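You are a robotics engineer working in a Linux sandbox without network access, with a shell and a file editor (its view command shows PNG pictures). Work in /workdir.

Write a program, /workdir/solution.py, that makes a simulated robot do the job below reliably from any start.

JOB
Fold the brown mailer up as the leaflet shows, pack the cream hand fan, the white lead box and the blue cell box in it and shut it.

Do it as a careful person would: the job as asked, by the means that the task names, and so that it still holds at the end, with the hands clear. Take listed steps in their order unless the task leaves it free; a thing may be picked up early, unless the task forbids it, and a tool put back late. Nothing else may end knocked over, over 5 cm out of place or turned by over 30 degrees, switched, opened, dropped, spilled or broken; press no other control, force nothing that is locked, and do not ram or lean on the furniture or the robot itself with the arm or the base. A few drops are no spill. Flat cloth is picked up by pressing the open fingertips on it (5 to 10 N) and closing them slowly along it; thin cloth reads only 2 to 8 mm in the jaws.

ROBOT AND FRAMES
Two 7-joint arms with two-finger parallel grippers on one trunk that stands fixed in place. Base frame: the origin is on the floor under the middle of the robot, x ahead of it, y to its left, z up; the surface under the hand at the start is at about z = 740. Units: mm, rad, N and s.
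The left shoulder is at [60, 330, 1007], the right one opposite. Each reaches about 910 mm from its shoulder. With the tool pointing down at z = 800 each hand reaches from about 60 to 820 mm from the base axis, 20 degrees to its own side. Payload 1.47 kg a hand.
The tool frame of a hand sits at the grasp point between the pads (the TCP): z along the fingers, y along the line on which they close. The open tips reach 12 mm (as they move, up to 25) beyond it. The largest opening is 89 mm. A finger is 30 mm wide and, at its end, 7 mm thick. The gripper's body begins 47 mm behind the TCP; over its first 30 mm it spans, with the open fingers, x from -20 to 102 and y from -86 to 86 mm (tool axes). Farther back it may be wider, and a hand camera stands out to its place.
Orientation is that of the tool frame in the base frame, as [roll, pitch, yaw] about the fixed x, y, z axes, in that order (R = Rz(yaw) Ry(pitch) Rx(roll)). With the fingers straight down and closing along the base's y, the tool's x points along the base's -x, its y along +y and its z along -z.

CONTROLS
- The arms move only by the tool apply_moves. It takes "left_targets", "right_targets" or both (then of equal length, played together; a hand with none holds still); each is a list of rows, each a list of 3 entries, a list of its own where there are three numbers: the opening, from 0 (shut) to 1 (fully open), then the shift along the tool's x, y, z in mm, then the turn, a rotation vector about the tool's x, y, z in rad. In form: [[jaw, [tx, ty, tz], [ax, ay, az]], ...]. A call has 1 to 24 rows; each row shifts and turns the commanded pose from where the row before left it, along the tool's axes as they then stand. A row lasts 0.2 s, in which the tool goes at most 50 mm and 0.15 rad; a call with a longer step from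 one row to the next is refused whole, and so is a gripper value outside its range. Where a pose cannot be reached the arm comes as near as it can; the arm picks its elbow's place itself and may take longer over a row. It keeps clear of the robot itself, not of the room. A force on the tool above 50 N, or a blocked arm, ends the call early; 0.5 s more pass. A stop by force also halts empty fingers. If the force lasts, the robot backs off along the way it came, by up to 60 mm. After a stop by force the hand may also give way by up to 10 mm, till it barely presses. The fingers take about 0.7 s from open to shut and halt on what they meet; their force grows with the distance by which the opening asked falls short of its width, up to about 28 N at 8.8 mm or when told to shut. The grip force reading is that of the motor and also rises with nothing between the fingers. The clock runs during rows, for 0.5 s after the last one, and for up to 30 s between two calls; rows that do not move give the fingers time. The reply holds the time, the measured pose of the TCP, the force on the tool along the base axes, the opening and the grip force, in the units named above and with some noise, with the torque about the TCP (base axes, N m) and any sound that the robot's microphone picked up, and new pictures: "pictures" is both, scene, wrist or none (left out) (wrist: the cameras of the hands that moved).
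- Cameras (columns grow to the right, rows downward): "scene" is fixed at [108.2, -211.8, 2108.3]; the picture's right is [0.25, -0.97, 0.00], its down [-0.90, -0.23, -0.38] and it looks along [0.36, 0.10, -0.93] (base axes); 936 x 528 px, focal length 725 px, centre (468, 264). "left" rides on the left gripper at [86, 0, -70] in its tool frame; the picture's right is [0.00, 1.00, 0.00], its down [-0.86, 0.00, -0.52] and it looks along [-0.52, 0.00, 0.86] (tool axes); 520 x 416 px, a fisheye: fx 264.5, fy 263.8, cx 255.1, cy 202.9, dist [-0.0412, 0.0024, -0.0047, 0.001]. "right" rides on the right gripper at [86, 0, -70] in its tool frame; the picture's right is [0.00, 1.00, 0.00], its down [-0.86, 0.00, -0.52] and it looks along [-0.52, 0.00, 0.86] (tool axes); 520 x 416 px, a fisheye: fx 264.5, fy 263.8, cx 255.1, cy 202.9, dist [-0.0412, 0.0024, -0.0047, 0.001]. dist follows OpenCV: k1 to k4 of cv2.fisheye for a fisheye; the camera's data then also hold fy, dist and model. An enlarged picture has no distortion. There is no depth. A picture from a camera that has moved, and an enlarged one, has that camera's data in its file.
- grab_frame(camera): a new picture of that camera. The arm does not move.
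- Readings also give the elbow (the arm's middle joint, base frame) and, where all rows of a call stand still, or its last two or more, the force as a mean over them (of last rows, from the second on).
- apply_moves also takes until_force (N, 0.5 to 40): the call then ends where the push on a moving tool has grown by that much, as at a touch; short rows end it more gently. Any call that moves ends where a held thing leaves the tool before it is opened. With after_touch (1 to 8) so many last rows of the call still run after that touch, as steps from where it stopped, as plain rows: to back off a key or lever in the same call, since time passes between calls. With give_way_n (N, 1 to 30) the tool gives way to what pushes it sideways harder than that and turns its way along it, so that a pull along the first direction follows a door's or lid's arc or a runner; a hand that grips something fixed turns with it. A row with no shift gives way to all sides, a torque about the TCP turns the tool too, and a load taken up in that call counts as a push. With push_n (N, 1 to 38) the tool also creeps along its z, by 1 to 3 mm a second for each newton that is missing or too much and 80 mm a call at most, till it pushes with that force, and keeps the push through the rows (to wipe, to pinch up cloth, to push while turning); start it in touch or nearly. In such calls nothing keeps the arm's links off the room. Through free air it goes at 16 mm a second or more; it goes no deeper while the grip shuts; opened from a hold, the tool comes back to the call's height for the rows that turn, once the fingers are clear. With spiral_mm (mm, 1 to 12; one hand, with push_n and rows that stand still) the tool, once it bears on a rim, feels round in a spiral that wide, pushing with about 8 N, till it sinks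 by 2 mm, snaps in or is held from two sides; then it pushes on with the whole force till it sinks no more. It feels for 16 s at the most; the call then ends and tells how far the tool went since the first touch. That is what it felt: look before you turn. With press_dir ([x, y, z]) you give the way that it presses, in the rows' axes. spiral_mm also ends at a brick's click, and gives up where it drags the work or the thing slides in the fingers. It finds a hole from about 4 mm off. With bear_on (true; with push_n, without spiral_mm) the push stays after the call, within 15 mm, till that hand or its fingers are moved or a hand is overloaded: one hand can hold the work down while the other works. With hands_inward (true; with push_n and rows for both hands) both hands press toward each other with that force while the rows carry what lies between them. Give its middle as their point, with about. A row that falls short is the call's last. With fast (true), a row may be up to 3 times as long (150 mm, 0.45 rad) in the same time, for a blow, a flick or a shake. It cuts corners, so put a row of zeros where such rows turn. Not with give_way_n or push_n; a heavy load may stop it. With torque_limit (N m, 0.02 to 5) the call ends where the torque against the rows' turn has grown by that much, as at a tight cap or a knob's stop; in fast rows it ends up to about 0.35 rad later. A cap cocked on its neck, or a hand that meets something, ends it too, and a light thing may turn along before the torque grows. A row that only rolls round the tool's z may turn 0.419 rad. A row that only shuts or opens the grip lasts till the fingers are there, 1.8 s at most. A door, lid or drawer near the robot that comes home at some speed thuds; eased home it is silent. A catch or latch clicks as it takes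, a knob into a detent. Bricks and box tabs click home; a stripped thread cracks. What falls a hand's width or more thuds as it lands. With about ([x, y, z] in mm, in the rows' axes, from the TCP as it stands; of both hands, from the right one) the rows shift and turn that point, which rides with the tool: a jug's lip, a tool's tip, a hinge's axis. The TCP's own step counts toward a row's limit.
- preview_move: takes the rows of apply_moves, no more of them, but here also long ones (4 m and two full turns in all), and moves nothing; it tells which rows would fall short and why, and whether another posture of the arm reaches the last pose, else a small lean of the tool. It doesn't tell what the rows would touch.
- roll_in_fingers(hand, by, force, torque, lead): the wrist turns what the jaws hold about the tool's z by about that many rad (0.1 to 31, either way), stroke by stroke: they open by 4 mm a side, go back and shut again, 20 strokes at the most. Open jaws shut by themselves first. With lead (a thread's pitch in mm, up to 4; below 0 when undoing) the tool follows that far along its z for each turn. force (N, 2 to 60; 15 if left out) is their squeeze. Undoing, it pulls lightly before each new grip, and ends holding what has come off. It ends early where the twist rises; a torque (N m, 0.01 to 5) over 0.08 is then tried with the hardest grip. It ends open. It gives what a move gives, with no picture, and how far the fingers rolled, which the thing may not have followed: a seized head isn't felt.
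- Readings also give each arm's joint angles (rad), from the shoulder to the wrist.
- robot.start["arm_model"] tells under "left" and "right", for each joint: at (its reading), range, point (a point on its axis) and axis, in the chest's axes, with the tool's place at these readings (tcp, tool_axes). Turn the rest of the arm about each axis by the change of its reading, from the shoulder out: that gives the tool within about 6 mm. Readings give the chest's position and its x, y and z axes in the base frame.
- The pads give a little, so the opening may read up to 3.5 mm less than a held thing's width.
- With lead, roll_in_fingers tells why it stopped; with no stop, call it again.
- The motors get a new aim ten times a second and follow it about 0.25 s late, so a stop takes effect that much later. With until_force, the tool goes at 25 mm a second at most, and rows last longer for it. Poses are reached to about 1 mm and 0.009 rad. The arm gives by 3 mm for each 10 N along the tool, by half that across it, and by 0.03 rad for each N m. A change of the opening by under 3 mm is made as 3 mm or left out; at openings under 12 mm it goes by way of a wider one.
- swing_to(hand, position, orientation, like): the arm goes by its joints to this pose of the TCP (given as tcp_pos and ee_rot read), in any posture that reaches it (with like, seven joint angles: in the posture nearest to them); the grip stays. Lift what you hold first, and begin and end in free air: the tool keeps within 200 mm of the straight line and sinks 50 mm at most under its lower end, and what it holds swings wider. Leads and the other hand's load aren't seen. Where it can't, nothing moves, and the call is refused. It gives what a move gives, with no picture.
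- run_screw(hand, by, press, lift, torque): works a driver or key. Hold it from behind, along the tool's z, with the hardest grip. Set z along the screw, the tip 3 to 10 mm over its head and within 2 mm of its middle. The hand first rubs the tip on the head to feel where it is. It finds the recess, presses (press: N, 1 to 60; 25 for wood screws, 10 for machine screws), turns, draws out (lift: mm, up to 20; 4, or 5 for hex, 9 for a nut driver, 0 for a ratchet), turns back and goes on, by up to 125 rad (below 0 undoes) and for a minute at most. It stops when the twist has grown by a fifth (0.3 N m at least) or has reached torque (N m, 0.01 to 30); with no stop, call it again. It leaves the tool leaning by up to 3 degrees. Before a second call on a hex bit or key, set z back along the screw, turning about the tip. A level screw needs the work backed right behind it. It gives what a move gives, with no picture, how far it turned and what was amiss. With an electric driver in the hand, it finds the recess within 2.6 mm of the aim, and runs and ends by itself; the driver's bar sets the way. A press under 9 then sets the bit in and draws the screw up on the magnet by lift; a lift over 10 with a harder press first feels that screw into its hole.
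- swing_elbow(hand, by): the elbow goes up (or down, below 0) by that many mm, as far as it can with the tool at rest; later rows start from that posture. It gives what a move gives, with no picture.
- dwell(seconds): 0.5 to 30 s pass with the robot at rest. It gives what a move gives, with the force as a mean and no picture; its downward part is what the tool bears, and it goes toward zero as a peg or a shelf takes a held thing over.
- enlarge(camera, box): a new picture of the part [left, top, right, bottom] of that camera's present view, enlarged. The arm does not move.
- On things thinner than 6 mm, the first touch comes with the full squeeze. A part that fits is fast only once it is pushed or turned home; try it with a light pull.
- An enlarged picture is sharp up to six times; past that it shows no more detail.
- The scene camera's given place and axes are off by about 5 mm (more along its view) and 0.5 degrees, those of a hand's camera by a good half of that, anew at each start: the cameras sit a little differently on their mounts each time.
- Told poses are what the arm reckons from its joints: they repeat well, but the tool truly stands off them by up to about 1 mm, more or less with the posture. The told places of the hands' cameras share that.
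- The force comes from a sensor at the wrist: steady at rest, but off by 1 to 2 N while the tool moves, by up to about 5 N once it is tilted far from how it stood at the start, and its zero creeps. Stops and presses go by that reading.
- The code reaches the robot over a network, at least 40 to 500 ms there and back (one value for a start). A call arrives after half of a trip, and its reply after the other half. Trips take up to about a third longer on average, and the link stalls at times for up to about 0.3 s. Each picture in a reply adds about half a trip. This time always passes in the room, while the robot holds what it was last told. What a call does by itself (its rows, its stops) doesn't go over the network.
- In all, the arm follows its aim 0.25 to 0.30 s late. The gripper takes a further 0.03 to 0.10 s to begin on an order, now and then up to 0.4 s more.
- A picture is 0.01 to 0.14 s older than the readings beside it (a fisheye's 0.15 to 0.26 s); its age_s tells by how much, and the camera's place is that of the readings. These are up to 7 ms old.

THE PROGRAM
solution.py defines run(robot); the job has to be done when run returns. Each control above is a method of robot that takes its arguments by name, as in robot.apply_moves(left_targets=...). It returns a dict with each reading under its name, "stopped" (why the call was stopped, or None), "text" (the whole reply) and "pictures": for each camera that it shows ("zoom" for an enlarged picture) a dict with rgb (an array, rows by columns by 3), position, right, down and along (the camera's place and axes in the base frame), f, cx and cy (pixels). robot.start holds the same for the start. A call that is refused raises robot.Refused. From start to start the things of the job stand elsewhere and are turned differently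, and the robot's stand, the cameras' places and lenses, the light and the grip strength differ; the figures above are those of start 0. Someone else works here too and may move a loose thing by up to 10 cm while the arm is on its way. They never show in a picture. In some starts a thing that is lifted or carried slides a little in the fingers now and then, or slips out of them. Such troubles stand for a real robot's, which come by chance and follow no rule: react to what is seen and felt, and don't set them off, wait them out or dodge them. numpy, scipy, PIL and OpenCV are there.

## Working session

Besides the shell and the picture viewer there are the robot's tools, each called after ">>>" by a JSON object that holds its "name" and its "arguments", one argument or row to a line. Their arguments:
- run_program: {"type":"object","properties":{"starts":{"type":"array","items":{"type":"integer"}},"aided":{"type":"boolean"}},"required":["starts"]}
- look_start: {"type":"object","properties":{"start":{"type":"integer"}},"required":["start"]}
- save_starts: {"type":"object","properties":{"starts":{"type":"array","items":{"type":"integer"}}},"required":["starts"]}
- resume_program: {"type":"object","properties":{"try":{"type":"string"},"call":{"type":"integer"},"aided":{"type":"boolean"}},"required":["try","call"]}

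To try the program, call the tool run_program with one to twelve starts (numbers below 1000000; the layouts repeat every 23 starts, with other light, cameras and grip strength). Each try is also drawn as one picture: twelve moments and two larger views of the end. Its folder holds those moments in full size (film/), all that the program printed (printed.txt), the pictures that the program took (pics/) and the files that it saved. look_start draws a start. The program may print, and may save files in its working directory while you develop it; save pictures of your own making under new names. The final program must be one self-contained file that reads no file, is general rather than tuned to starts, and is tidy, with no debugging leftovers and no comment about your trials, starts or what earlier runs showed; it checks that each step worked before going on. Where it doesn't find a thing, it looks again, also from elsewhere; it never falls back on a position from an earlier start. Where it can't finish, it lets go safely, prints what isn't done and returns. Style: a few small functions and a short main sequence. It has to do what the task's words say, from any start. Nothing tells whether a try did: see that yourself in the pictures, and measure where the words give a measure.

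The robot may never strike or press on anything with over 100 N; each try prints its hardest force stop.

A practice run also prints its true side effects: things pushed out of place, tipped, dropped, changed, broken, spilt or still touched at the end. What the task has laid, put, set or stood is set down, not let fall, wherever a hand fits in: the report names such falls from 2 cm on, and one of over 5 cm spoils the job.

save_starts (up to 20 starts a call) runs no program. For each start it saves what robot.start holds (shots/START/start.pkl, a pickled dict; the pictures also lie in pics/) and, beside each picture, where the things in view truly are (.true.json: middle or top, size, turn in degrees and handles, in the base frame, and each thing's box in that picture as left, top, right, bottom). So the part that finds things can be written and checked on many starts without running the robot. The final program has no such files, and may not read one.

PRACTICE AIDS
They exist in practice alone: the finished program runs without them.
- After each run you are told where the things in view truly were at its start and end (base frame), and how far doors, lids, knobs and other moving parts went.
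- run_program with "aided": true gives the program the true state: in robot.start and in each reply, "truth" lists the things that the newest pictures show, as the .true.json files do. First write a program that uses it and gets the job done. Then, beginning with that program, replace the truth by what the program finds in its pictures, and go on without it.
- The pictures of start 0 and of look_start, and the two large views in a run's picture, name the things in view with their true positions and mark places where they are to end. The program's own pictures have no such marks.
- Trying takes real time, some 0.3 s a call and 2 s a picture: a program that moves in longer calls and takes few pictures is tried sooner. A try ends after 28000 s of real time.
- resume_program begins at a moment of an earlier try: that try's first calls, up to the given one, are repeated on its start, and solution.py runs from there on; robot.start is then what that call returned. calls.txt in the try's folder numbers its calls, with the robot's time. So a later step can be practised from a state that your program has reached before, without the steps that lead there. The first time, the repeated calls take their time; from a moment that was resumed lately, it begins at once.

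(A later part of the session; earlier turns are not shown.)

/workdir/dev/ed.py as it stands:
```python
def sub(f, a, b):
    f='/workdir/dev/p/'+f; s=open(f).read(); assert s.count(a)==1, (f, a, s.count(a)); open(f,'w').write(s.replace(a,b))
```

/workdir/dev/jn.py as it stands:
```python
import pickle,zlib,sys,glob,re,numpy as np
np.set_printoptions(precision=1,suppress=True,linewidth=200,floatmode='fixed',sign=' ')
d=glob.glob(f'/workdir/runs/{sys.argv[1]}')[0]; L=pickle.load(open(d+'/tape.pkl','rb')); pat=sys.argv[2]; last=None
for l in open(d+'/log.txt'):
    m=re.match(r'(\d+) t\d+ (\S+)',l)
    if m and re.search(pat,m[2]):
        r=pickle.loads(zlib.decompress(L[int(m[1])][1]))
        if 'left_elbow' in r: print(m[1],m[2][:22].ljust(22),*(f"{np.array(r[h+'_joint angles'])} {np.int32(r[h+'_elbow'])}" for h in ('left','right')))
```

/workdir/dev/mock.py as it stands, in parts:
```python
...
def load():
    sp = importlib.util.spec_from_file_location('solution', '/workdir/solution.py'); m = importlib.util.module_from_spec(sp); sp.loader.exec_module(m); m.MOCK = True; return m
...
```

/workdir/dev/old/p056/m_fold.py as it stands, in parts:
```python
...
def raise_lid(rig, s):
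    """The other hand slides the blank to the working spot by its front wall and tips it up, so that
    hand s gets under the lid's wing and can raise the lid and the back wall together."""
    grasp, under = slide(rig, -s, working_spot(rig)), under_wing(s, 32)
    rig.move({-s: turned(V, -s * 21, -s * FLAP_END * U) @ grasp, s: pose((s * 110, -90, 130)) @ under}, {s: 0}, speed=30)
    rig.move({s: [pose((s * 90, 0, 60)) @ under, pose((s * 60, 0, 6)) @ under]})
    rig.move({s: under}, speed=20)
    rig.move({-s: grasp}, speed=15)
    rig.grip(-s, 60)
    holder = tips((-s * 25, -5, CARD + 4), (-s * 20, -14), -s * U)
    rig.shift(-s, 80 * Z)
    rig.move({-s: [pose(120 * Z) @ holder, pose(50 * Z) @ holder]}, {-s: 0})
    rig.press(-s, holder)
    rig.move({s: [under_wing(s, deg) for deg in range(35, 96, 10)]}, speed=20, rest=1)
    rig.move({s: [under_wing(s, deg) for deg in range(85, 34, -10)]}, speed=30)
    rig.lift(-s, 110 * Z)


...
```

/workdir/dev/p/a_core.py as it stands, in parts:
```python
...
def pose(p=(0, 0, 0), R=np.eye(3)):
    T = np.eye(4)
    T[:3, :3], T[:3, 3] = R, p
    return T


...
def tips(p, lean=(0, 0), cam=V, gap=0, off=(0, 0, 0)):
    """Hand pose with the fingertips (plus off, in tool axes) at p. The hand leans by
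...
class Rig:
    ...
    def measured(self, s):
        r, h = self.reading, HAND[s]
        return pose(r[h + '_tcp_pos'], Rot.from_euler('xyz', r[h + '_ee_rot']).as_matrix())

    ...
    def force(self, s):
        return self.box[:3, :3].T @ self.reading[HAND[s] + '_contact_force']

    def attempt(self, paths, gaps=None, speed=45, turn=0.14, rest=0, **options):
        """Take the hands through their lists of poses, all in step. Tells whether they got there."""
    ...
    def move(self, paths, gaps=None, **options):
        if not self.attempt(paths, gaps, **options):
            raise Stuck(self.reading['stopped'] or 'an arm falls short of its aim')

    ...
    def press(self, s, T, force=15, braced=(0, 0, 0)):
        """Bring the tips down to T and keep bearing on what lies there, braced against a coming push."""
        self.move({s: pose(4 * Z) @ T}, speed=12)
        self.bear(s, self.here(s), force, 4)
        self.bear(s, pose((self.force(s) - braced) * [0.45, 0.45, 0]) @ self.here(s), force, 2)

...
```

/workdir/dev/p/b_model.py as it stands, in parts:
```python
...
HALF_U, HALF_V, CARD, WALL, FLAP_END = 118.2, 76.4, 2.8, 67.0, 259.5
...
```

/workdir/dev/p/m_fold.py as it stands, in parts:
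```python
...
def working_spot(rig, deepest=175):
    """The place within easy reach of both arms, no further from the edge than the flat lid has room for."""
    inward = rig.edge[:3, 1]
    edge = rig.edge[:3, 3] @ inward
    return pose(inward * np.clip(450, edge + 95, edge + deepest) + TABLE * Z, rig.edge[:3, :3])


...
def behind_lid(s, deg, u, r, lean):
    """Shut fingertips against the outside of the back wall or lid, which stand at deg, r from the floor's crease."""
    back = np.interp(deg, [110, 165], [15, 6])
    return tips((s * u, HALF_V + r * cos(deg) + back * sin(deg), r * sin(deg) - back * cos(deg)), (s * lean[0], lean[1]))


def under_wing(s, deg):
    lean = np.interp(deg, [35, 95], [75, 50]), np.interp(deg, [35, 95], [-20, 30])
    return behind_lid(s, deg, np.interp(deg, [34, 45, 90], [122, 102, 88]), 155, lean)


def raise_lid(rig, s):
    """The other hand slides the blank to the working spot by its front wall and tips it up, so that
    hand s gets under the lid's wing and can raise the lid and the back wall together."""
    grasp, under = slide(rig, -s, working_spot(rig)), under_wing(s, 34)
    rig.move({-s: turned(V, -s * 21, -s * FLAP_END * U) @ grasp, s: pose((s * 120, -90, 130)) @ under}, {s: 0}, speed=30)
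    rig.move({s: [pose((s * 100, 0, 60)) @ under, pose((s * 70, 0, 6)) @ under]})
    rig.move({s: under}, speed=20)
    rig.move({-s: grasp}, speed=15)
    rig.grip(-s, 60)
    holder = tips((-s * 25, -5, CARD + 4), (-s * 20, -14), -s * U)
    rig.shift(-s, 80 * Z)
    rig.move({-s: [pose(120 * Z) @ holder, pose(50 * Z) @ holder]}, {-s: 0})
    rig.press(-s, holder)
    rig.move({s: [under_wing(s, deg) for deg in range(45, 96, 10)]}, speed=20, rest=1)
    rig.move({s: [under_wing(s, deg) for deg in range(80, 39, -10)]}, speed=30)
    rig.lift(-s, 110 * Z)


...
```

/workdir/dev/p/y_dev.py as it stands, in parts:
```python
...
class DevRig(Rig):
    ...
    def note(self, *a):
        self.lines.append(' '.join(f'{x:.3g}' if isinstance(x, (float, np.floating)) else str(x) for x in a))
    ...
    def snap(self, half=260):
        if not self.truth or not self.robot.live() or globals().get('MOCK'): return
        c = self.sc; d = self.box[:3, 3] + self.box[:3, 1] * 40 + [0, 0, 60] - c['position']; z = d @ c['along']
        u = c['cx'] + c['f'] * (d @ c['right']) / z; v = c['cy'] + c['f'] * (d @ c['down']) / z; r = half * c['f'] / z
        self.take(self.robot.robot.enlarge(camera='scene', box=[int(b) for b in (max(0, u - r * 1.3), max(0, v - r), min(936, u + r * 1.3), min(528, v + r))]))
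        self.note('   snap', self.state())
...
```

```bash
cd /workdir; dev/cut 074_start30 "== raise the back" "== turn the right" 22 150 | tail -14; python3 dev/jn.py 074_start30 "raise_lid|fold_back" | head -19 | cut -c1-200; python3 - <<'EOF'
import pickle,zlib
L=pickle.load(open('/workdir/runs/074_start30/tape.pkl','rb'))
r=pickle.loads(zlib.decompress(L[100][1])); print(r['text'][:900])
EOF
```

```text
84 t186 raise_lid:780 r[192 214  80] F[0 0 0] g0
   snap d=[-16.   -0.5   0.4] t22 fw=84 lfe=-4 liw=4 low=3 lwt=4 rfe=-4
85 t188 raise_lid:781 r[122 213  74] F[ 0  1 -1] g0
   snap d=[-15.9  -1.5   0.4] t22 fw=84 lfe=-4 liw=4 low=3 lwt=4 rfe=-4
86 t190 raise_lid:782 l[-58 -76  43] F[-2  0  3] g3
   snap d=[-3.  -0.4  1.4] t17 fw=106 lfe=-4 rlw=6
87 t192 raise_lid:783 l[-59 -76  47] F[0 0 0] g60
   snap d=[-3.9 -2.4 -0.6] t13 fw=77 lfe=-4 rlw=4
88 t193 raise_lid:785 l[-60 -78 125] F[0 0 0] g60
   snap d=[-4.9 -2.4 -0.6] t13 fw=73 lfe=-3 rlw=4
89 t195 raise_lid:786 l[-25  -5  58] F[0 0 0] g0
   snap d=[-4.9 -2.4 -0.6] t13 fw=73 lfe=-3 rlw=3
90 t196 raise_lid:787 l[-23  -2  16] F[ 0  2 10] g0
   snap d=[-5.   1.6  1.4] t7 bw=15 fw=73 l=7 rlw=17
83 raise_lid:779          [-0.6 -0.3  0.9  2.6  1.3  0.9  1.0] [   29   262  1295] [-0.1  0.4 -0.3  1.9  1.3  1.6 -0.9] [ 224 -361 1254]
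84 raise_lid:780          [-0.6 -0.3  0.9  2.7  1.3  0.9  1.0] [   30   263  1294] [-0.1  0.9 -0.2  1.6  1.4  1.5 -0.9] [ 315 -358 1156]
85 raise_lid:781          [-0.6 -0.3  0.9  2.7  1.3  0.9  1.0] [   30   263  1294] [ 0.0  0.9 -0.1  1.6  1.5  1.4 -0.9] [ 316 -333 1160]
86 raise_lid:782          [-0.7  0.1  1.3  2.6  0.5  0.3  1.8] [  126   317  1296] [ 0.0  0.9 -0.1  1.6  1.5  1.4 -0.9] [ 316 -334 1158]
87 raise_lid:783          [-0.7  0.1  1.3  2.6  0.5  0.3  1.8] [  126   316  1297] [ 0.0  0.9 -0.1  1.6  1.5  1.4 -0.9] [ 315 -333 1160]
88 raise_lid:785          [-0.5 -0.4  1.1  2.5  0.9  0.8  1.5] [    2   241  1284] [ 0.0  0.9 -0.1  1.6  1.5  1.4 -0.9] [ 315 -334 1159]
89 raise_lid:786          [-1.4 -0.3  2.1  2.4  1.2  0.4  1.2] [   85   209  1278] [ 0.0  0.9 -0.1  1.6  1.5  1.4 -0.9] [ 316 -334 1159]
90 raise_lid:787          [-1.6 -0.5  2.3  2.4  1.5  0.4  0.9] [   98   171  1256] [ 0.0  0.9 -0.1  1.6  1.5  1.4 -0.9] [ 316 -334 1158]
91 raise_lid:787          [-1.6 -0.5  2.3  2.3  1.6  0.4  0.9] [   99   166  1252] [ 0.0  0.9 -0.1  1.6  1.5  1.4 -0.9] [ 316 -334 1158]
92 raise_lid:787          [-1.6 -0.5  2.3  2.3  1.6  0.4  0.9] [   99   162  1250] [ 0.0  0.9 -0.1  1.6  1.5  1.4 -0.9] [ 316 -334 1158]
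93 raise_lid:788          [-1.6 -0.5  2.3  2.3  1.6  0.4  0.9] [   99   162  1250] [ 0.2  0.5 -0.2  1.7  0.9  1.5 -0.5] [ 237 -297 1244]
94 raise_lid:789          [-1.6 -0.5  2.3  2.3  1.6  0.4  0.9] [   99   162  1250] [ 0.0  0.8 -0.1  1.7  1.5  1.4 -0.9] [ 305 -326 1176]
95 raise_lid:790          [-1.0 -0.1  1.7  2.5  0.7  0.3  1.6] [   86   275  1298] [ 0.0  0.8 -0.1  1.7  1.5  1.4 -0.9] [ 305 -326 1176]
96 fold_back_wall:797     [-0.7  0.2  0.8  2.5  0.9  0.6 -0.0] [  167   366  1282] [ 0.0  0.8 -0.1  1.7  1.5  1.4 -0.9] [ 305 -325 1176]
97 fold_back_wall:798     [-0.7  0.3  0.8  2.5  0.9  0.5 -0.0] [  183   379  1274] [ 0.0  0.8 -0.1  1.7  1.5  1.4 -0.9] [ 304 -326 1176]
98 fold_back_wall:798     [-0.7  0.3  0.8  2.5  0.9  0.5 -0.0] [  187   382  1270] [ 0.0  0.8 -0.1  1.7  1.5  1.4 -0.9] [ 304 -326 1176]
99 fold_back_wall:798     [-0.7  0.3  0.8  2.5  0.9  0.5 -0.0] [  187   382  1270] [ 0.0  0.8 -0.1  1.7  1.5  1.4 -0.9] [ 304 -326 1176]
100 fold_back_wall:801     [-0.7  0.3  0.8  2.5  0.9  0.5 -0.0] [  185   381  1272] [ 0.2  0.5 -0.2  1.8  1.1  1.3 -0.6] [ 244 -305 1240]
112 raise_lid:779          [ 0.0  0.5 -0.4  1.9  1.3  1.7 -0.9] [  233   345  1248] [-0.4 -0.3  0.8  2.7  1.3  0.9  1.0] [  32 -276 1298]
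time: 216.2
left_tcp_pos: [442.3, 180.5, 769.7]
left_ee_rot: [2.615, 0.373, 0.564]
left_contact_force: [0.0, -0.2, 3.4]
left_wrist_torque: [-0.01, 0.02, -0.05]
left_finger_gap: 0.0
left_grasp_force: 22.6
left_joint angles: [-0.679, 0.339, 0.829, 2.498, 0.895, 0.499, -0.037]
left_elbow: [185.9, 381.9, 1272.0]
right_tcp_pos: [581.0, -118.0, 898.4]
right_ee_rot: [-2.135, 0.073, 0.106]
right_contact_force: [0.7, -1.1, -0.6]
right_wrist_torque: [0.09, 0.01, 0.01]
right_finger_gap: 0.0
right_grasp_force: 23.1
right_joint angles: [0.175, 0.496, -0.157, 1.805, 1.127, 1.332, -0.621]
right_elbow: [244.1, -305.9, 1240.1]
right joints allow a turn about the tool's z of: [3.665, -2.443]
chest position: [-0.1, 0.3, 1007.0]
chest axes: [[1.0, 0.0, 0.0002], [0.0, 1.0, -0.0001], [-0.0002, 0.0001, 1.0]]
stops so far: 1, the hardest at 50 N
stopped in row 9 (left hand): the force on the tool passed its lim
```

View /workdir/dev/sheet.png

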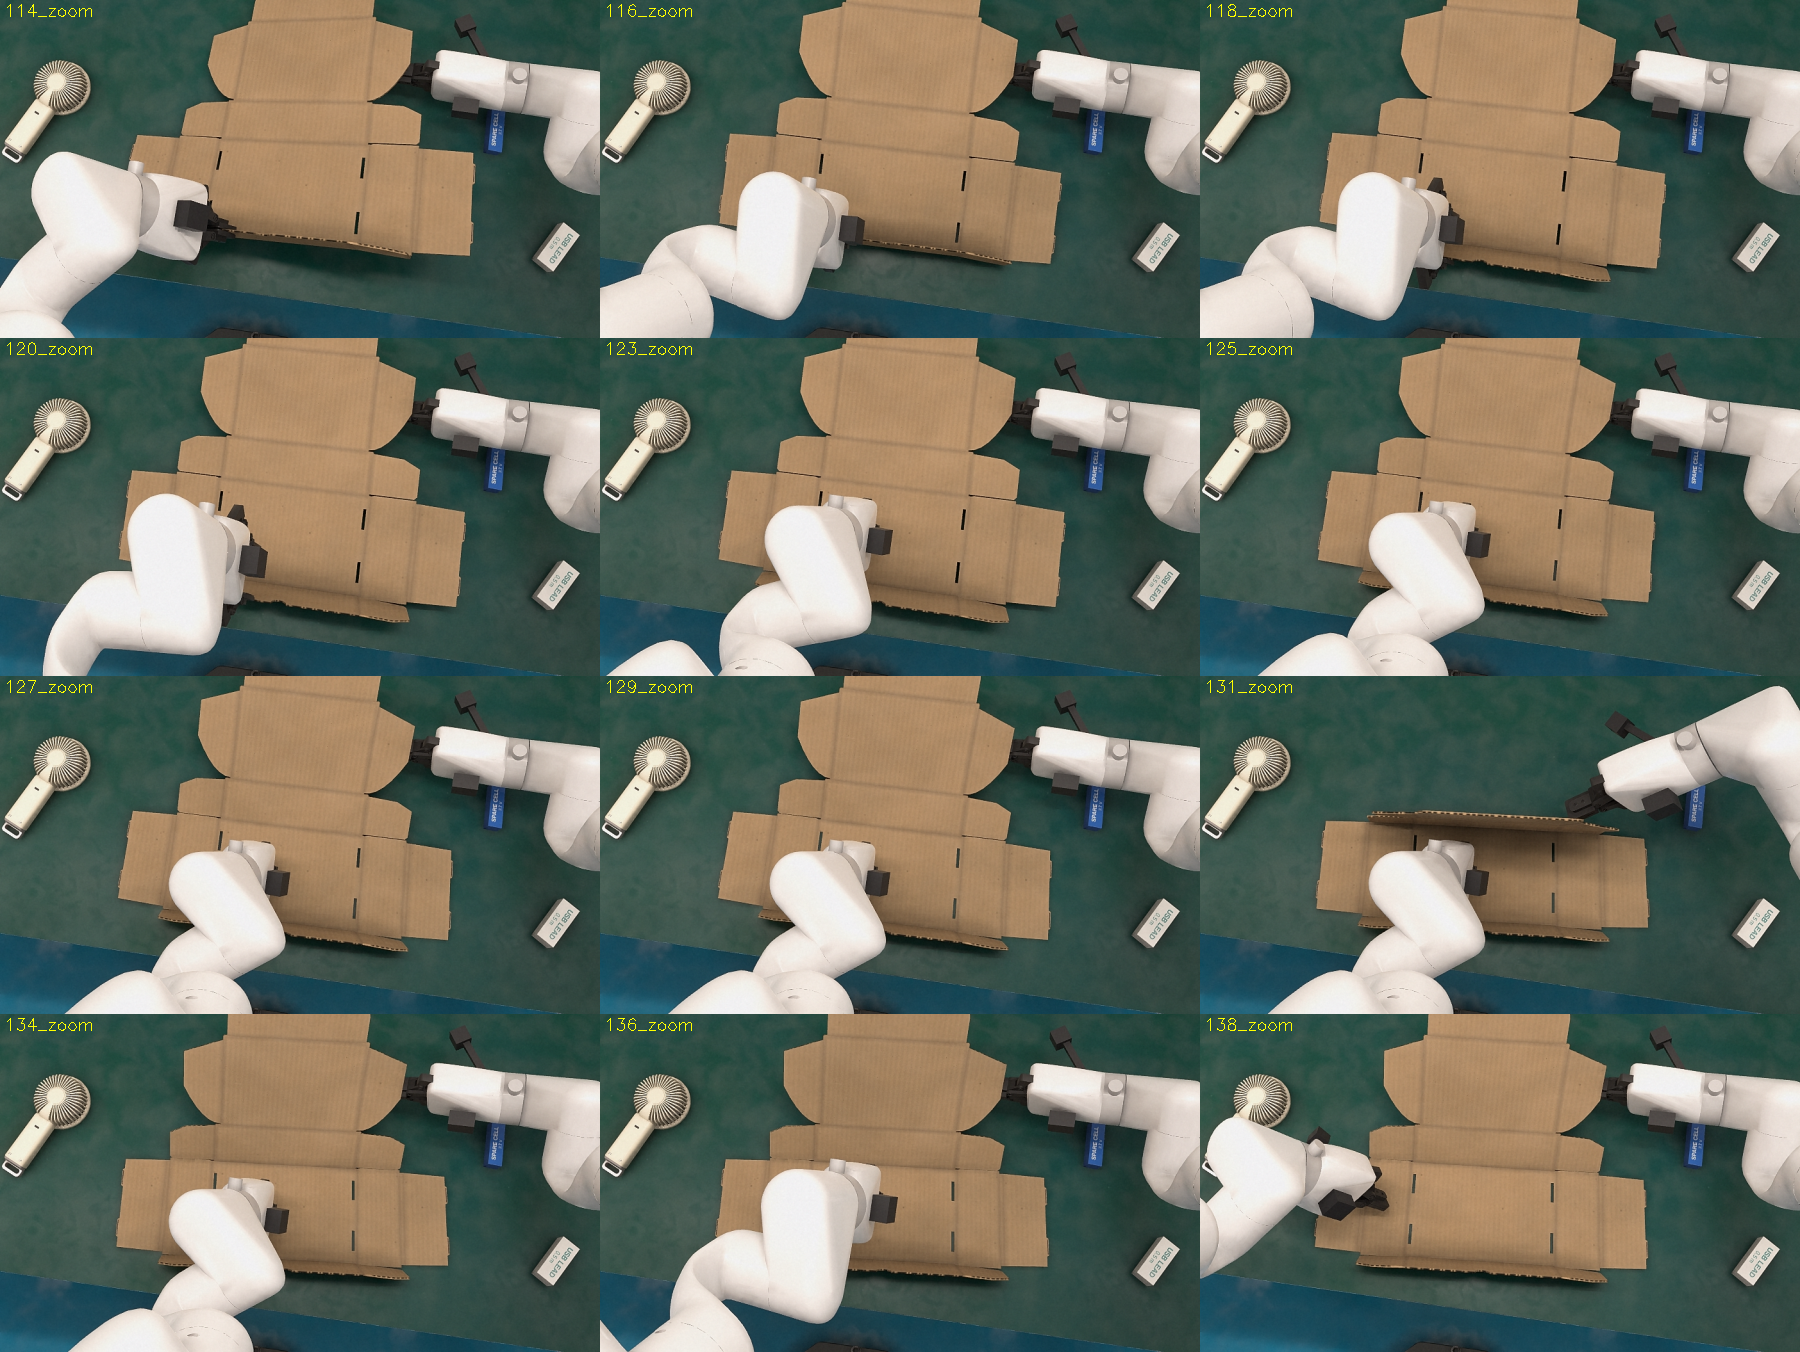

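```bash
cd /workdir; python3 - <<'EOF'
import sys; sys.path.insert(0,'dev')
from ed import sub
sub('m_fold.py', """    lean = np.interp(deg, [35, 95], [75, 50]), np.interp(deg, [35, 95], [-20, 30])
    return behind_lid(s, deg, np.interp(deg, [34, 45, 90], [122, 102, 88]), 155, lean)""",
"""    return behind_lid(s, deg, 102, 155, (np.interp(deg, [35, 95], [80, 50]), np.interp(deg, [35, 95], [-20, 30])))""")
sub('m_fold.py', "pose((s * 120, -90, 130)) @ under}", "pose((s * 140, -90, 130)) @ under}")
sub('m_fold.py', "[pose((s * 100, 0, 60)) @ under, pose((s * 70, 0, 6)) @ under]", "[pose((s * 120, 0, 60)) @ under, pose((s * 90, 0, 6)) @ under]")
EOF
dev/rp 071_start30 82
```

```text
REPLAY = ('071_start30', 82)
```

>>> {"name": "resume_program", "arguments": {
  "try": "071_start30",
  "call": 82,
  "aided": true
}}

```text
start 30: the program ran to its end; ended at 295 s after 91 calls; force stops 1, the hardest at 50 N; side effects: none; picture: runs/075_start30/film.png
truly, at the start (base frame, mm): brown mailer middle [495.0, 70.0, 741.0], turned -87.0 degrees; cream hand fan middle [539.0, 416.0, 761.0], turned -115.0 degrees; brown mailer inside top [499.0, 70.0, 743.0], turned -87.0 degrees; white lead box middle [433.0, -248.0, 750.0], turned 146.0 degrees; blue cell box middle [538.0, -222.0, 751.0], turned -4.0 degrees; brown mailer left front ear middle [377.0, 213.0, 741.0], turned to -0.0 degrees (shut 90.0, open 0.0); brown mailer left outer wall middle [486.0, 222.0, 741.0], turned to 0.0 degrees (shut 90.0, open 0.0); brown mailer left wall top middle [484.0, 260.0, 741.0], turned to 0.0 degrees (shut 90.0, open 0.0); brown mailer left inner wall middle [482.0, 296.0, 741.0], turned to 0.0 degrees (shut 90.0, open 0.0); brown mailer front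 wall middle [385.0, 64.0, 741.0], turned to 0.0 degrees (shut 90.0, open 0.0); brown mailer right inner wall middle [508.0, -156.0, 741.0], turned to 0.0 degrees (shut 90.0, open 0.0); brown mailer right front ear middle [395.0, -86.0, 741.0], turned to -0.0 degrees (shut 90.0, open 0.0); brown mailer right wall top middle [506.0, -119.0, 741.0], turned to 0.0 degrees (shut 90.0, open 0.0); brown mailer right outer wall middle [504.0, -82.0, 741.0], turned to 0.0 degrees (shut 90.0, open 0.0); brown mailer left back ear middle [595.0, 226.0, 741.0], turned to 0.0 degrees (shut 90.0, open 0.0); brown mailer back wall middle [606.0, 77.0, 741.0], turned to -0.0 degrees (shut 90.0, open 0.0)
truly, at the end (base frame, mm): brown mailer middle [450.0, -13.0, 741.0], turned -94.0 degrees; cream hand fan middle [539.0, 416.0, 761.0], turned -115.0 degrees; brown mailer inside top [454.0, -13.0, 743.0], turned -94.0 degrees; white lead box middle [433.0, -419.0, 750.0], turned 146.0 degrees; blue cell box middle [608.0, -320.0, 751.0], turned -4.0 degrees; brown mailer right lid wing middle [495.0, -149.0, 885.0], turned to 2.4 degrees (shut 90.0, open 0.0); brown mailer right wall top middle [438.0, -203.0, 742.0], turned to 0.9 degrees (shut 90.0, open 0.0); brown mailer right inner wall middle [436.0, -239.0, 743.0], turned to 0.9 degrees (shut 90.0, open 0.0); brown mailer right outer wall middle [441.0, -165.0, 741.0], turned to -0.0 degrees (shut 90.0, open 0.0); brown mailer left lid wing middle [512.0, 116.0, 885.0], turned to 1.4 degrees (shut 90.0, open 0.0); brown mailer right front ear middle [349.0, -157.0, 770.0], turned to -5.0 degrees (shut 90.0, open 0.0); brown mailer right back ear middle [535.0, -161.0, 777.0], turned to -39.5 degrees (shut 90.0, open 0.0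); brown mailer left back ear middle [553.0, 123.0, 777.0], turned to -39.5 degrees (shut 90.0, open 0.0); brown mailer left inner wall middle [464.0, 213.0, 743.0], turned to 0.9 degrees (shut 90.0, open 0.0); brown mailer left wall top middle [462.0, 176.0, 742.0], turned to 0.8 degrees (shut 90.0, open 0.0); brown mailer left outer wall middle [460.0, 139.0, 741.0], turned to -0.0 degrees (shut 90.0, open 0.0)
truly, parts that move: brown mailer left front ear turns from 90 (shut) to 0 (open) degrees: -0 at the start, -4.2 to -0 on the way, -2.6 at the end; brown mailer left outer wall turns from 90 (shut) to 0 (open) degrees: 0 at the start, -0.1 to 3.4 on the way, -0 at the end; brown mailer left wall top turns from 90 (shut) to 0 (open) degrees: 0 at the start, 0 to 3.9 on the way, 0.8 at the end; brown mailer left inner wall turns from 90 (shut) to 0 (open) degrees: 0 at the start, 0 to 3.4 on the way, 0.9 at the end; brown mailer front wall turns from 90 (shut) to 0 (open) degrees: 0 at the start, 0 to 106.5 on the way, 66.7 at the end; brown mailer right inner wall turns from 90 (shut) to 0 (open) degrees: 0 at the start, 0 to 5.3 on the way, 0.9 at the end; brown mailer right front ear turns from 90 (shut) to 0 (open) degrees: -0 at the start, -6.3 to -0 on the way, -5 at the end; brown mailer right wall top turns from 90 (shut) to 0 (open) degrees: 0 at the start, 0 to 6 on the way, 0.9 at the end
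Trouble in trying to raise the back wall: stopped in row 8 (left hand): the force on the tool passed its limit at 50 N (the readings are from after the stop); the commanded pose is now the measured one
['== raise the back wall'] 270s real
```

```bash
cd /workdir; dev/cut 075_start30 "== raise the back" "== turn the right" 60 150 | tail -42
```

```text
89 t196 raise_lid:785 l[-29  -2  59] F[1 1 0] g0
   snap d=[-8.   4.6  3.4] t13 fw=73 lfe=-4 rlw=3
90 t197 raise_lid:786 l[-28   1  17] F[-2  1 11] g0
   snap d=[-8.   9.6  4.4] t8 bw=17 fw=73 l=6 rlw=13
91 t199 raise_lid:786 l[-28   2  12] F[-2  1 12] g0
   snap d=[-8.  10.6  4.4] t4 bw=26 fw=73 l=6 rlw=14
92 t201 raise_lid:786 l[-29   2   9] F[ 0  2 10] g0
   snap d=[-9.  10.6  5.4] t0 bw=32 fw=73 l=7 rlw=14
93 t204 raise_lid:787 r[102  78 156] F[0 1 0] g0
   snap d=[-10.   10.6   5.4] t0 bw=99 fw=72 l=7 rlw=5
94 t206 raise_lid:788 r[103 205  87] F[ 0  1 -1] g0
   snap d=[-10.   10.6   5.4] t0 bw=48 fw=72 lfe=-3 rlw=4
95 t208 raise_lid:789 l[-29   0 112] F[0 1 0] g0
   snap d=[-11.    9.6   5.4] t0 bw=47 fw=72 lfe=-3 rlw=4
96 t210 fold_back_wall:796 l[-165  -10   29] F[0 1 0] g0
   snap d=[-12.    6.6   4.4] t0 bw=46 fw=72 lfe=-3 rlw=3
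97 t212 fold_back_wall:797 l[-165  -11   13] F[0 0 0] g0
   snap d=[-12.    6.6   4.4] t0 bw=46 fw=72 lfe=-3 rlw=3
98 t214 fold_back_wall:797 l[-165  -11    9] F[-1 -6 18] g0
   snap d=[-12.    6.6   4.4] t0 bw=46 fw=72 lfe=-3 rlw=3
99 t215 fold_back_wall:797 l[-165  -11    9] F[-1 -5 20] g0
   snap d=[-12.    6.6   4.4] t0 bw=46 fw=72 lfe=-3 rlw=3
100 t217 fold_back_wall:800 r[102 141 142] F[0 0 0] g0 !! stopped in row 8 (left hand): the force on the tool passed its limit at 50 N (the readings
   snap d=[-12.    3.6   3.4] t1 fw=72 lfe=-3 l=3 rlw=5
101 t219 let_go:194 r[164 146 175] F[0 1 0] g0
102 t221 let_go:194 l[-207  -11   65] F[0 0 0] g0
LOOK [446.5  11.  -89.4] moved [-12.   -4.    1.1] miss 0.011 seen 0.97 l=1 f=72 b=34 lbe=-1 rbe=-1 | true d=[0.  0.5 0.4] t0 lfe=-3 rfe=-4
== raise the back wall
108 t233 pinch_front_wall:737 r[ 62 -91 108] F[0 0 0] g70
109 t234 pinch_front_wall:738 r[ 62 -76  47] F[ 0  0 -1] g70
110 t236 pinch_front_wall:739 r[ 60 -76  42] F[0 0 0] g3
111 t237 slide:748 l[-243  -45  309] F[0 0 0] g89 r[ 60 -76  42] F[0 0 0] g3
LOOK [449.    1.7 -90.6] moved [-2.9 -1.  -0.5] miss 0.015 seen 0.80 f=90 b=35 l=-3 | true d=[2.7 2.  0.6] t0 bw=34 fw=89 lfe=-3 rfe=-4
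112 t242 raise_lid:778 l[-241  124  203] F[0 0 0] g0 r[ 92 -75 109] F[0 0 0] g3
   snap d=[16.7 -0.9  0.6] t24 bw=34 fw=78 rfe=-6 riw=5 row=6 rwt=6
113 t244 raise_lid:779 l[-192  213   78] F[0 0 0] g0
   snap d=[16.7 -0.9  0.6] t24 bw=34 fw=78 lfe=-3 rfe=-6 riw=5 row=6 rwt=6
114 t245 raise_lid:780 l[-102  213   72] F[-1  0  0] g0
   snap d=[16.7 -0.9  0.6] t24 bw=34 fw=78 rfe=-6 riw=5 row=6 rwt=6
115 t247 raise_lid:781 r[ 64 -73  41] F[2 0 0] g3
   snap d=[ 7.7  5.  -1.4] t0 bw=43 fw=89 rfe=-5
116 t249 raise_lid:782 r[ 65 -74  45] F[0 0 0] g60
```

```bash
cd /workdir; dev/cut 075_start30 "== raise the back" "== turn the right" 20 150 | tail -11; grep -n -E " 21[2-8]\.[0-9] s" runs/075_start30/calls.txt; python3 dev/jn.py 072_start30 "fold_back" | head -6 | cut -c1-200; grep -l "passed its limit" runs/*/log.txt | tr '\n' ' '; grep -h "passed its limit" runs/0[3-7]*/log.txt | cut -c1-110 | sort -u | head -20
```

```text
   snap d=[-15.   -0.5   0.4] t22 fw=83 lfe=-4 liw=3 low=3 lwt=4 rfe=-4
85 t188 raise_lid:780 r[102 214  73] F[0 1 0] g0
   snap d=[-16.   -0.5   0.4] t22 fw=83 lfe=-4 liw=3 low=3 lwt=4 rfe=-4
86 t190 raise_lid:781 l[-59 -75  44] F[-4 -1  4] g4
   snap d=[-7.   2.6  3.4] t17 fw=106 lfe=-4 rlw=6
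87 t193 raise_lid:782 l[-60 -73  48] F[0 0 0] g60 !! left hand out of reach, approached as far as the arm can: row 1 (row 1: the arm can't take that p
   snap d=[-7.   4.6  2.4] t12 fw=75 lfe=-4 low=3 rlw=4
88 t194 raise_lid:784 l[-60 -77 126] F[0 0 0] g60
   snap d=[-7.   4.6  3.4] t13 fw=73 lfe=-4 rlw=4
89 t196 raise_lid:785 l[-29  -2  59] F[1 1 0] g0
   snap d=[-8.   4.6  3.4] t13 fw=73 lfe=-4 rlw=3
113:113 213.6 s apply_moves
114:114 213.7 s enlarge
115:115 215.0 s apply_moves
116:116 215.1 s enlarge
117:117 217.3 s apply_moves
118:118 217.4 s enlarge
96 fold_back_wall:796     [-1.2  0.7  1.3  2.6 -0.2  0.4  0.8] [  173   509  1216] [ 0.0  0.8 -0.1  1.7  1.4  1.2 -0.9] [ 299 -330 1185]
97 fold_back_wall:797     [-1.2  0.7  1.2  2.6 -0.2  0.3  0.8] [  184   507  1211] [ 0.0  0.8 -0.1  1.7  1.4  1.2 -0.9] [ 299 -330 1183]
98 fold_back_wall:797     [-1.2  0.7  1.2  2.6 -0.2  0.3  0.8] [  188   507  1208] [ 0.0  0.8 -0.1  1.7  1.4  1.2 -0.9] [ 299 -330 1183]
99 fold_back_wall:797     [-1.2  0.7  1.2  2.6 -0.2  0.3  0.8] [  188   507  1208] [ 0.0  0.8 -0.1  1.7  1.4  1.2 -0.9] [ 299 -330 1183]
100 fold_back_wall:800     [-1.2  0.7  1.2  2.6 -0.2  0.3  0.7] [  188   507  1208] [ 0.6  0.7 -0.1  1.5  0.6  1.2  0.1] [ 253 -209 1197]
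101 fold_back_wall:801     [-1.2  0.7  1.2  2.6 -0.2  0.3  0.7] [  188   507  1208] [ 0.8  0.4 -0.1  2.1  0.8  0.5  0.0] [ 187 -219 1252]
runs/050_start6/log.txt runs/050_start8/log.txt runs/054_start7/log.txt runs/063_start42/log.txt runs/066_start42/log.txt runs/068_start42/log.txt runs/069_start42/log.txt runs/074_start30/log.txt runs/075_start30/log.txt 100 t216 fold_back_wall:801 r[ 96 128 145] F[ 1  1 -1] g0 !! stopped in row 9 (left hand): the force on the to
100 t217 fold_back_wall:800 r[102 141 142] F[0 0 0] g0 !! stopped in row 8 (left hand): the force on the tool 
136 t257 fold_front_wall:667 r[96 12 51] F[ 0 -2  3] g90 !! stopped in row 9 (left hand): the force on the too
147 t339 fold_side:1109 r[60 -2 56] F[ 0 -1  4] g0 !! stopped in row 18 (right hand): the force on the tool pa
147 t339 fold_side:1110 r[60 -2 56] F[ 0 -1  4] g0 !! stopped in row 18 (right hand): the force on the tool pa
147 t339 fold_side:859 r[60 -2 56] F[ 0 -1  4] g0 !! stopped in row 18 (right hand): the force on the tool pas
148 t362 fold_side:1110 r[62 -2 48] F[-1  0  4] g0 !! stopped in row 4 (right hand): the force on the tool pas
172 t403 fold_side:859 r[67 -7 61] F[1 0 4] g0 !! stopped in row 17 (right hand): the force on the tool passed
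179 t444 fold_side:1110 r[67 -7 65] F[ 1 -3  7] g0 !! stopped in row 3 (right hand): the force on the tool pas
194 t454 fold_side:859 r[61 -7 55] F[0 0 4] g0 !! stopped in row 18 (right hand): the force on the tool passed
207 t515 fold_side:1110 r[63 -9 60] F[ 1 -2  6] g0 !! stopped in row 3 (right hand): the force on the tool pas
37 t84 fold_front_wall:620 l[-96 -48  34] F[ 0 -1  3] g0 !! stopped in row 15 (right hand): the force on the t
37 t86 fold_front_wall:620 r[ 95 -47  34] F[-1 -2  4] g0 !! stopped in row 15 (left hand): the force on the to
```

```bash
cd /workdir; for r in 073_start30 075_start30 071_start30 071_start29 071_start27 071_start25 071_start24 071_start31 071_start38; do python3 dev/jn.py $r "fold_back" | sed -n 4p | cut -c1-90; done
cat > dev/p/z_exp.py <<'EOF'
def fold_back_wall(rig, s):
    raise_lid(rig, s)
    holder = tips((-s * 166, -10, CARD + 7), (-s * 36, 0), V - s * U)
    rig.move({-s: [pose((-s * 20, 0, 100)) @ holder, pose(20 * Z) @ holder]})
    rig.press(-s, holder, 20, -3 * V)
    for deg in range(45, 96, 5):
        rig.attempt({s: under_wing(s, deg)}, speed=20)
        rig.note('  left', rig.force(-s), (np.linalg.inv(rig.box) @ rig.measured(-s))[:3, 3], rig.reading['left_wrist_torque'], rig.reading['left_joint angles'])
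        rig.snap()
    raise SystemExit
EOF
dev/rp 075_start30 99
```

```text
99 fold_back_wall:797     [-1.2  0.8  1.2  2.6 -0.2  0.3  0.8] [  187   512  1205] [ 0.0  
99 fold_back_wall:797     [-0.6  0.3  0.7  2.5  0.9  0.5 -0.1] [  185   369  1273] [ 0.0  
99 fold_back_wall:797     [-0.7  0.3  0.8  2.5  0.9  0.5 -0.0] [  188   380  1271] [ 0.0  
75 fold_back_wall:797     [-1.0  0.8  1.1  2.4 -0.1  0.4  0.7] [  211   495  1203] [-0.1  
107 fold_back_wall:797     [-0.5  0.3  0.7  2.5  1.0  0.5 -0.1] [  181   365  1276] [ 0.2 
77 fold_back_wall:797     [-0.2  0.3  0.4  2.5  1.1  0.6 -0.1] [  181   338  1279] [-0.1  
95 fold_back_wall:797     [-0.2  0.1  0.4  2.7  1.3  0.6 -0.3] [  130   324  1295] [ 2.0 -
79 fold_back_wall:797     [ 0.2  0.2 -0.0  2.5  1.2  0.7 -0.2] [  177   309  1280] [ 2.2 -
78 fold_back_wall:797     [-0.3  0.3  0.5  2.5  1.0  0.6 -0.1] [  182   347  1278] [ 0.1  
REPLAY = ('075_start30', 99)
```

>>> {"name": "resume_program", "arguments": {
  "try": "075_start30",
  "call": 116,
  "aided": true
}}

```text
start 30: the program ran to its end; ended at 242 s after 22 calls; force stops 0; side effects: mailer right dust is still touched; mailer left side is still touched; picture: runs/076_start30/film.png
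truly, at the start (base frame, mm): brown mailer middle [495.0, 70.0, 741.0], turned -87.0 degrees; cream hand fan middle [539.0, 416.0, 761.0], turned -115.0 degrees; brown mailer inside top [499.0, 70.0, 743.0], turned -87.0 degrees; white lead box middle [433.0, -248.0, 750.0], turned 146.0 degrees; blue cell box middle [538.0, -222.0, 751.0], turned -4.0 degrees; brown mailer left front ear middle [377.0, 213.0, 741.0], turned to -0.0 degrees (shut 90.0, open 0.0); brown mailer left outer wall middle [486.0, 222.0, 741.0], turned to 0.0 degrees (shut 90.0, open 0.0); brown mailer left wall top middle [484.0, 260.0, 741.0], turned to 0.0 degrees (shut 90.0, open 0.0); brown mailer left inner wall middle [482.0, 296.0, 741.0], turned to 0.0 degrees (shut 90.0, open 0.0); brown mailer front wall middle [385.0, 64.0, 741.0], turned to 0.0 degrees (shut 90.0, open 0.0); brown mailer right inner wall middle [508.0, -156.0, 741.0], turned to 0.0 degrees (shut 90.0, open 0.0); brown mailer right front ear middle [395.0, -86.0, 741.0], turned to -0.0 degrees (shut 90.0, open 0.0); brown mailer right wall top middle [506.0, -119.0, 741.0], turned to 0.0 degrees (shut 90.0, open 0.0); brown mailer right outer wall middle [504.0, -82.0, 741.0], turned to 0.0 degrees (shut 90.0, open 0.0); brown mailer left back ear middle [595.0, 226.0, 741.0], turned to 0.0 degrees (shut 90.0, open 0.0); brown mailer back wall middle [606.0, 77.0, 741.0], turned to -0.0 degrees (shut 90.0, open 0.0)
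truly, at the end (base frame, mm): brown mailer middle [457.0, 11.0, 745.0], turned -86.0 degrees; cream hand fan middle [539.0, 416.0, 761.0], turned -115.0 degrees; brown mailer inside top [461.0, 12.0, 746.0], turned -86.0 degrees; white lead box middle [433.0, -419.0, 750.0], turned 146.0 degrees; blue cell box middle [608.0, -320.0, 751.0], turned -4.0 degrees; brown mailer right lid wing middle [514.0, -114.0, 890.0], turned to 4.5 degrees (shut 90.0, open 0.0); brown mailer left outer wall middle [446.0, 163.0, 741.0], turned to 1.5 degrees (shut 90.0, open 0.0); brown mailer left wall top middle [443.0, 200.0, 742.0], turned to 1.7 degrees (shut 90.0, open 0.0); brown mailer left inner wall middle [440.0, 237.0, 743.0], turned to 1.0 degrees (shut 90.0, open 0.0); brown mailer left back ear middle [517.0, 167.0, 773.0], turned to -0.1 degrees (shut 90.0, open 0.0); brown mailer left front ear middle [358.0, 155.0, 771.0], turned to -2.6 degrees (shut 90.0, open 0.0); brown mailer right back ear middle [540.0, -132.0, 781.0], turned to 0.0 degrees (shut 90.0, open 0.0); brown mailer left lid wing middle [495.0, 151.0, 883.0], turned to 1.2 degrees (shut 90.0, open 0.0); brown mailer lid middle [506.0, 19.0, 885.0], turned to 4.6 degrees (shut 90.0, open 0.0); brown mailer tuck flap middle [482.0, 20.0, 987.0], turned to -0.0 degrees (shut 90.0, open 0.0); brown mailer right outer wall middle [469.0, -141.0, 749.0], turned to -0.4 degrees (shut 90.0, open 0.0)
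truly, parts that move: brown mailer left front ear turns from 90 (shut) to 0 (open) degrees: -0 at the start, -4.2 to -0 on the way, -2.6 at the end; brown mailer left outer wall turns from 90 (shut) to 0 (open) degrees: 0 at the start, -0.1 to 3.4 on the way, 1.5 at the end; brown mailer left wall top turns from 90 (shut) to 0 (open) degrees: 0 at the start, 0 to 3.9 on the way, 1.7 at the end; brown mailer left inner wall turns from 90 (shut) to 0 (open) degrees: 0 at the start, 0 to 3.4 on the way, 1 at the end; brown mailer front wall turns from 90 (shut) to 0 (open) degrees: 0 at the start, 0 to 106.5 on the way, 72.3 at the end; brown mailer right inner wall turns from 90 (shut) to 0 (open) degrees: 0 at the start, 0 to 0 on the way, 0 at the end; brown mailer right front ear turns from 90 (shut) to 0 (open) degrees: -0 at the start, -4.2 to -0 on the way, -4.2 at the end; brown mailer right wall top turns from 90 (shut) to 0 (open) degrees: 0 at the start, 0 to 0 on the way, -0 at the end
['== raise the back wall'] 73s real
```

```bash
cd /workdir; tail -34 runs/076_start30/log.txt | cut -c1-170
```

```text
99 t215 fold_back_wall:1095 l[-165  -11    9] F[-1 -5 20] g0
100 t230 fold_back_wall:1097 r[103 196  98] F[ 0  0 -1] g0
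  left [-0.3 -4.2 19.3] [-179.7  -10.7   28.2] [-0.08, -0.06, -0.02] [-0.571, 0.314, 0.73, 2.491, 0.942, 0.527, -0.063]
   snap d=[-12.    6.6   4.4] t1 bw=51 fw=72 lfe=-3 rlw=4
101 t231 fold_back_wall:1097 r[103 187 108] F[1 1 0] g0
  left [-0.5 -4.6 19.5] [-179.7  -10.7   28.2] [-0.07, -0.05, -0.02] [-0.571, 0.314, 0.73, 2.491, 0.942, 0.527, -0.063]
   snap d=[-12.    6.6   4.4] t1 bw=56 fw=72 lfe=-3 rlw=5
102 t232 fold_back_wall:1097 r[103 179 118] F[ 2  1 -1] g0
  left [-0.9 -4.7 19.6] [-179.7  -10.7   28.2] [-0.08, -0.05, -0.04] [-0.571, 0.314, 0.73, 2.491, 0.942, 0.527, -0.063]
   snap d=[-12.    6.6   4.4] t2 fw=72 lfe=-3 rlw=8
103 t233 fold_back_wall:1097 r[104 167 125] F[ 2  1 -1] g0
  left [-1.  -5.  20.3] [-179.8  -10.6   28.3] [-0.08, -0.07, -0.02] [-0.571, 0.314, 0.73, 2.491, 0.942, 0.527, -0.063]
   snap d=[-12.    6.6   4.4] t2 fw=72 lfe=-3 rlw=8
104 t234 fold_back_wall:1097 r[104 156 133] F[ 2  0 -1] g0
  left [-1.  -5.1 20.6] [-179.8  -10.6   28.5] [-0.08, -0.05, -0.02] [-0.571, 0.312, 0.73, 2.491, 0.942, 0.529, -0.063]
   snap d=[-12.    6.6   4.4] t2 fw=72 lfe=-3 rlw=8
105 t235 fold_back_wall:1097 r[104 144 140] F[ 3  1 -1] g0
  left [-0.7 -4.7 19.3] [-179.8  -10.6   28.7] [-0.09, -0.04, -0.03] [-0.571, 0.312, 0.73, 2.491, 0.942, 0.529, -0.061]
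   snap d=[-12.    6.6   4.4] t3 fw=72 lfe=-3 rlw=7
106 t236 fold_back_wall:1097 r[103 131 145] F[ 1  1 -1] g0
  left [-0.7 -4.3 18. ] [-179.8  -10.5   28.3] [-0.1, -0.01, -0.05] [-0.571, 0.314, 0.73, 2.491, 0.941, 0.529, -0.061]
   snap d=[-12.    6.6   4.4] t1 fw=72 lfe=-3 l=3 rlw=5
107 t238 fold_back_wall:1097 r[102 118 149] F[1 2 0] g0
  left [ 0.3 -4.5 20. ] [-179.8  -10.5   28.2] [-0.12, -0.03, -0.06] [-0.572, 0.316, 0.73, 2.489, 0.942, 0.529, -0.065]
   snap d=[-12.    6.6   4.4] t1 lfe=-3 l=3 rlw=5
108 t240 fold_back_wall:1097 r[102 105 152] F[ 0  1 -1] g0
  left [ 0.4 -4.5 19.9] [-179.7  -10.3   28.2] [-0.11, -0.03, -0.06] [-0.572, 0.316, 0.73, 2.489, 0.942, 0.529, -0.065]
   snap d=[-12.    6.6   4.4] t1 lfe=-3 l=4 rlw=5
109 t241 fold_back_wall:1097 r[103  92 155] F[1 1 0] g0
  left [ 0.1 -5.  20.6] [-179.7  -10.3   28.2] [-0.12, -0.02, -0.07] [-0.572, 0.316, 0.73, 2.489, 0.942, 0.529, -0.065]
   snap d=[-12.    6.6   4.4] t1 lfe=-3 l=4 rlw=4
110 t242 fold_back_wall:1097 r[102  79 155] F[ 0  2 -1] g0
  left [ 0.4 -4.5 20.1] [-179.7  -10.3   28.2] [-0.12, -0.03, -0.06] [-0.572, 0.316, 0.73, 2.489, 0.942, 0.529, -0.065]
   snap d=[-12.    6.6   4.4] t2 lfe=-3 l=5 rlw=4
```

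```bash
cd /workdir; python3 - <<'EOF'
import sys; sys.path.insert(0,'dev')
from ed import sub
sub('m_fold.py', """    return behind_lid(s, deg, 102, 155, (np.interp(deg, [35, 95], [80, 50]), np.interp(deg, [35, 95], [-20, 30])))""",
"""    return behind_lid(s, deg, 115, 155, (np.interp(deg, [35, 95], [78, 50]), np.interp(deg, [35, 95], [-20, 30])))""")
sub('m_fold.py', "working_spot(rig)), under_wing(s, 34)", "working_spot(rig)), under_wing(s, 32)")
sub('m_fold.py', "pose((s * 140, -90, 130)) @ under}", "pose((s * 125, -90, 130)) @ under}")
sub('m_fold.py', "[pose((s * 120, 0, 60)) @ under, pose((s * 90, 0, 6)) @ under]", "[pose((s * 105, 0, 60)) @ under, pose((s * 75, 0, 6)) @ under]")
sub('m_fold.py', """    rig.move({s: under}, speed=20)
    rig.move({-s: grasp}, speed=15)""", """    rig.move({s: pose(-s * 24 * U) @ under}, speed=20)
    rig.move({-s: grasp, s: under}, speed=15)""")
sub('m_fold.py', "[under_wing(s, deg) for deg in range(45, 96, 10)]}, speed=20, rest=1)", "[under_wing(s, deg) for deg in range(35, 96, 10)]}, speed=20, rest=1)")
sub('m_fold.py', "range(80, 39, -10)", "range(85, 34, -10)")
EOF
cat > dev/p/z_exp.py <<'EOF'
SNAP = ('raise_lid', 'fold_back_wall')
_fb = fold_back_wall
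def fold_back_wall(rig, s):
    try: _fb(rig, s)
    finally: raise SystemExit
EOF
dev/rp 071_start30 82
```

```text
REPLAY = ('071_start30', 82)
```

>>> {"name": "resume_program", "arguments": {
  "try": "071_start30",
  "call": 82,
  "aided": true
}}

```text
start 30: the program ran to its end; ended at 238 s after 44 calls; force stops 0; side effects: none; picture: runs/077_start30/film.png
truly, at the start (base frame, mm): brown mailer middle [495.0, 70.0, 741.0], turned -87.0 degrees; cream hand fan middle [539.0, 416.0, 761.0], turned -115.0 degrees; brown mailer inside top [499.0, 70.0, 743.0], turned -87.0 degrees; white lead box middle [433.0, -248.0, 750.0], turned 146.0 degrees; blue cell box middle [538.0, -222.0, 751.0], turned -4.0 degrees; brown mailer left front ear middle [377.0, 213.0, 741.0], turned to -0.0 degrees (shut 90.0, open 0.0); brown mailer left outer wall middle [486.0, 222.0, 741.0], turned to 0.0 degrees (shut 90.0, open 0.0); brown mailer left wall top middle [484.0, 260.0, 741.0], turned to 0.0 degrees (shut 90.0, open 0.0); brown mailer left inner wall middle [482.0, 296.0, 741.0], turned to 0.0 degrees (shut 90.0, open 0.0); brown mailer front wall middle [385.0, 64.0, 741.0], turned to 0.0 degrees (shut 90.0, open 0.0); brown mailer right inner wall middle [508.0, -156.0, 741.0], turned to 0.0 degrees (shut 90.0, open 0.0); brown mailer right front ear middle [395.0, -86.0, 741.0], turned to -0.0 degrees (shut 90.0, open 0.0); brown mailer right wall top middle [506.0, -119.0, 741.0], turned to 0.0 degrees (shut 90.0, open 0.0); brown mailer right outer wall middle [504.0, -82.0, 741.0], turned to 0.0 degrees (shut 90.0, open 0.0); brown mailer left back ear middle [595.0, 226.0, 741.0], turned to 0.0 degrees (shut 90.0, open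 0.0); brown mailer back wall middle [606.0, 77.0, 741.0], turned to -0.0 degrees (shut 90.0, open 0.0)
truly, at the end (base frame, mm): brown mailer middle [454.0, 8.0, 741.0], turned -88.0 degrees; cream hand fan middle [539.0, 416.0, 761.0], turned -115.0 degrees; brown mailer inside top [458.0, 8.0, 743.0], turned -88.0 degrees; white lead box middle [433.0, -419.0, 750.0], turned 146.0 degrees; blue cell box middle [608.0, -320.0, 751.0], turned -4.0 degrees; brown mailer left lid wing middle [502.0, 142.0, 885.0], turned to 1.2 degrees (shut 90.0, open 0.0); brown mailer left wall top middle [447.0, 197.0, 742.0], turned to 1.0 degrees (shut 90.0, open 0.0); brown mailer left inner wall middle [446.0, 234.0, 743.0], turned to 1.1 degrees (shut 90.0, open 0.0); brown mailer right lid wing middle [512.0, -123.0, 885.0], turned to 1.8 degrees (shut 90.0, open 0.0); brown mailer left outer wall middle [449.0, 160.0, 741.0], turned to -0.0 degrees (shut 90.0, open 0.0); brown mailer left front ear middle [358.0, 154.0, 771.0], turned to -2.5 degrees (shut 90.0, open 0.0); brown mailer right back ear middle [553.0, -130.0, 777.0], turned to -40.1 degrees (shut 90.0, open 0.0); brown mailer left back ear middle [543.0, 153.0, 777.0], turned to -40.1 degrees (shut 90.0, open 0.0); brown mailer right inner wall middle [462.0, -219.0, 742.0], turned to -0.0 degrees (shut 90.0, open 0.0); brown mailer right wall top middle [461.0, -182.0, 742.0], turned to 0.0 degrees (shut 90.0, open 0.0); brown mailer right outer wall middle [460.0, -145.0, 742.0], turned to 0.1 degrees (shut 90.0, open 0.0)
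truly, parts that move: brown mailer left front ear turns from 90 (shut) to 0 (open) degrees: -0 at the start, -4.2 to -0 on the way, -2.5 at the end; brown mailer left outer wall turns from 90 (shut) to 0 (open) degrees: 0 at the start, -0.1 to 3.4 on the way, -0 at the end; brown mailer left wall top turns from 90 (shut) to 0 (open) degrees: 0 at the start, 0 to 3.4 on the way, 1 at the end; brown mailer left inner wall turns from 90 (shut) to 0 (open) degrees: 0 at the start, 0 to 3 on the way, 1.1 at the end; brown mailer front wall turns from 90 (shut) to 0 (open) degrees: 0 at the start, 0 to 105.5 on the way, 66.6 at the end; brown mailer right inner wall turns from 90 (shut) to 0 (open) degrees: 0 at the start, 0 to 0 on the way, -0 at the end; brown mailer right front ear turns from 90 (shut) to 0 (open) degrees: -0 at the start, -4.2 to -0 on the way, -4.2 at the end; brown mailer right wall top turns from 90 (shut) to 0 (open) degrees: 0 at the start, 0 to 0 on the way, 0 at the end
['== raise the back wall'] 168s real
```

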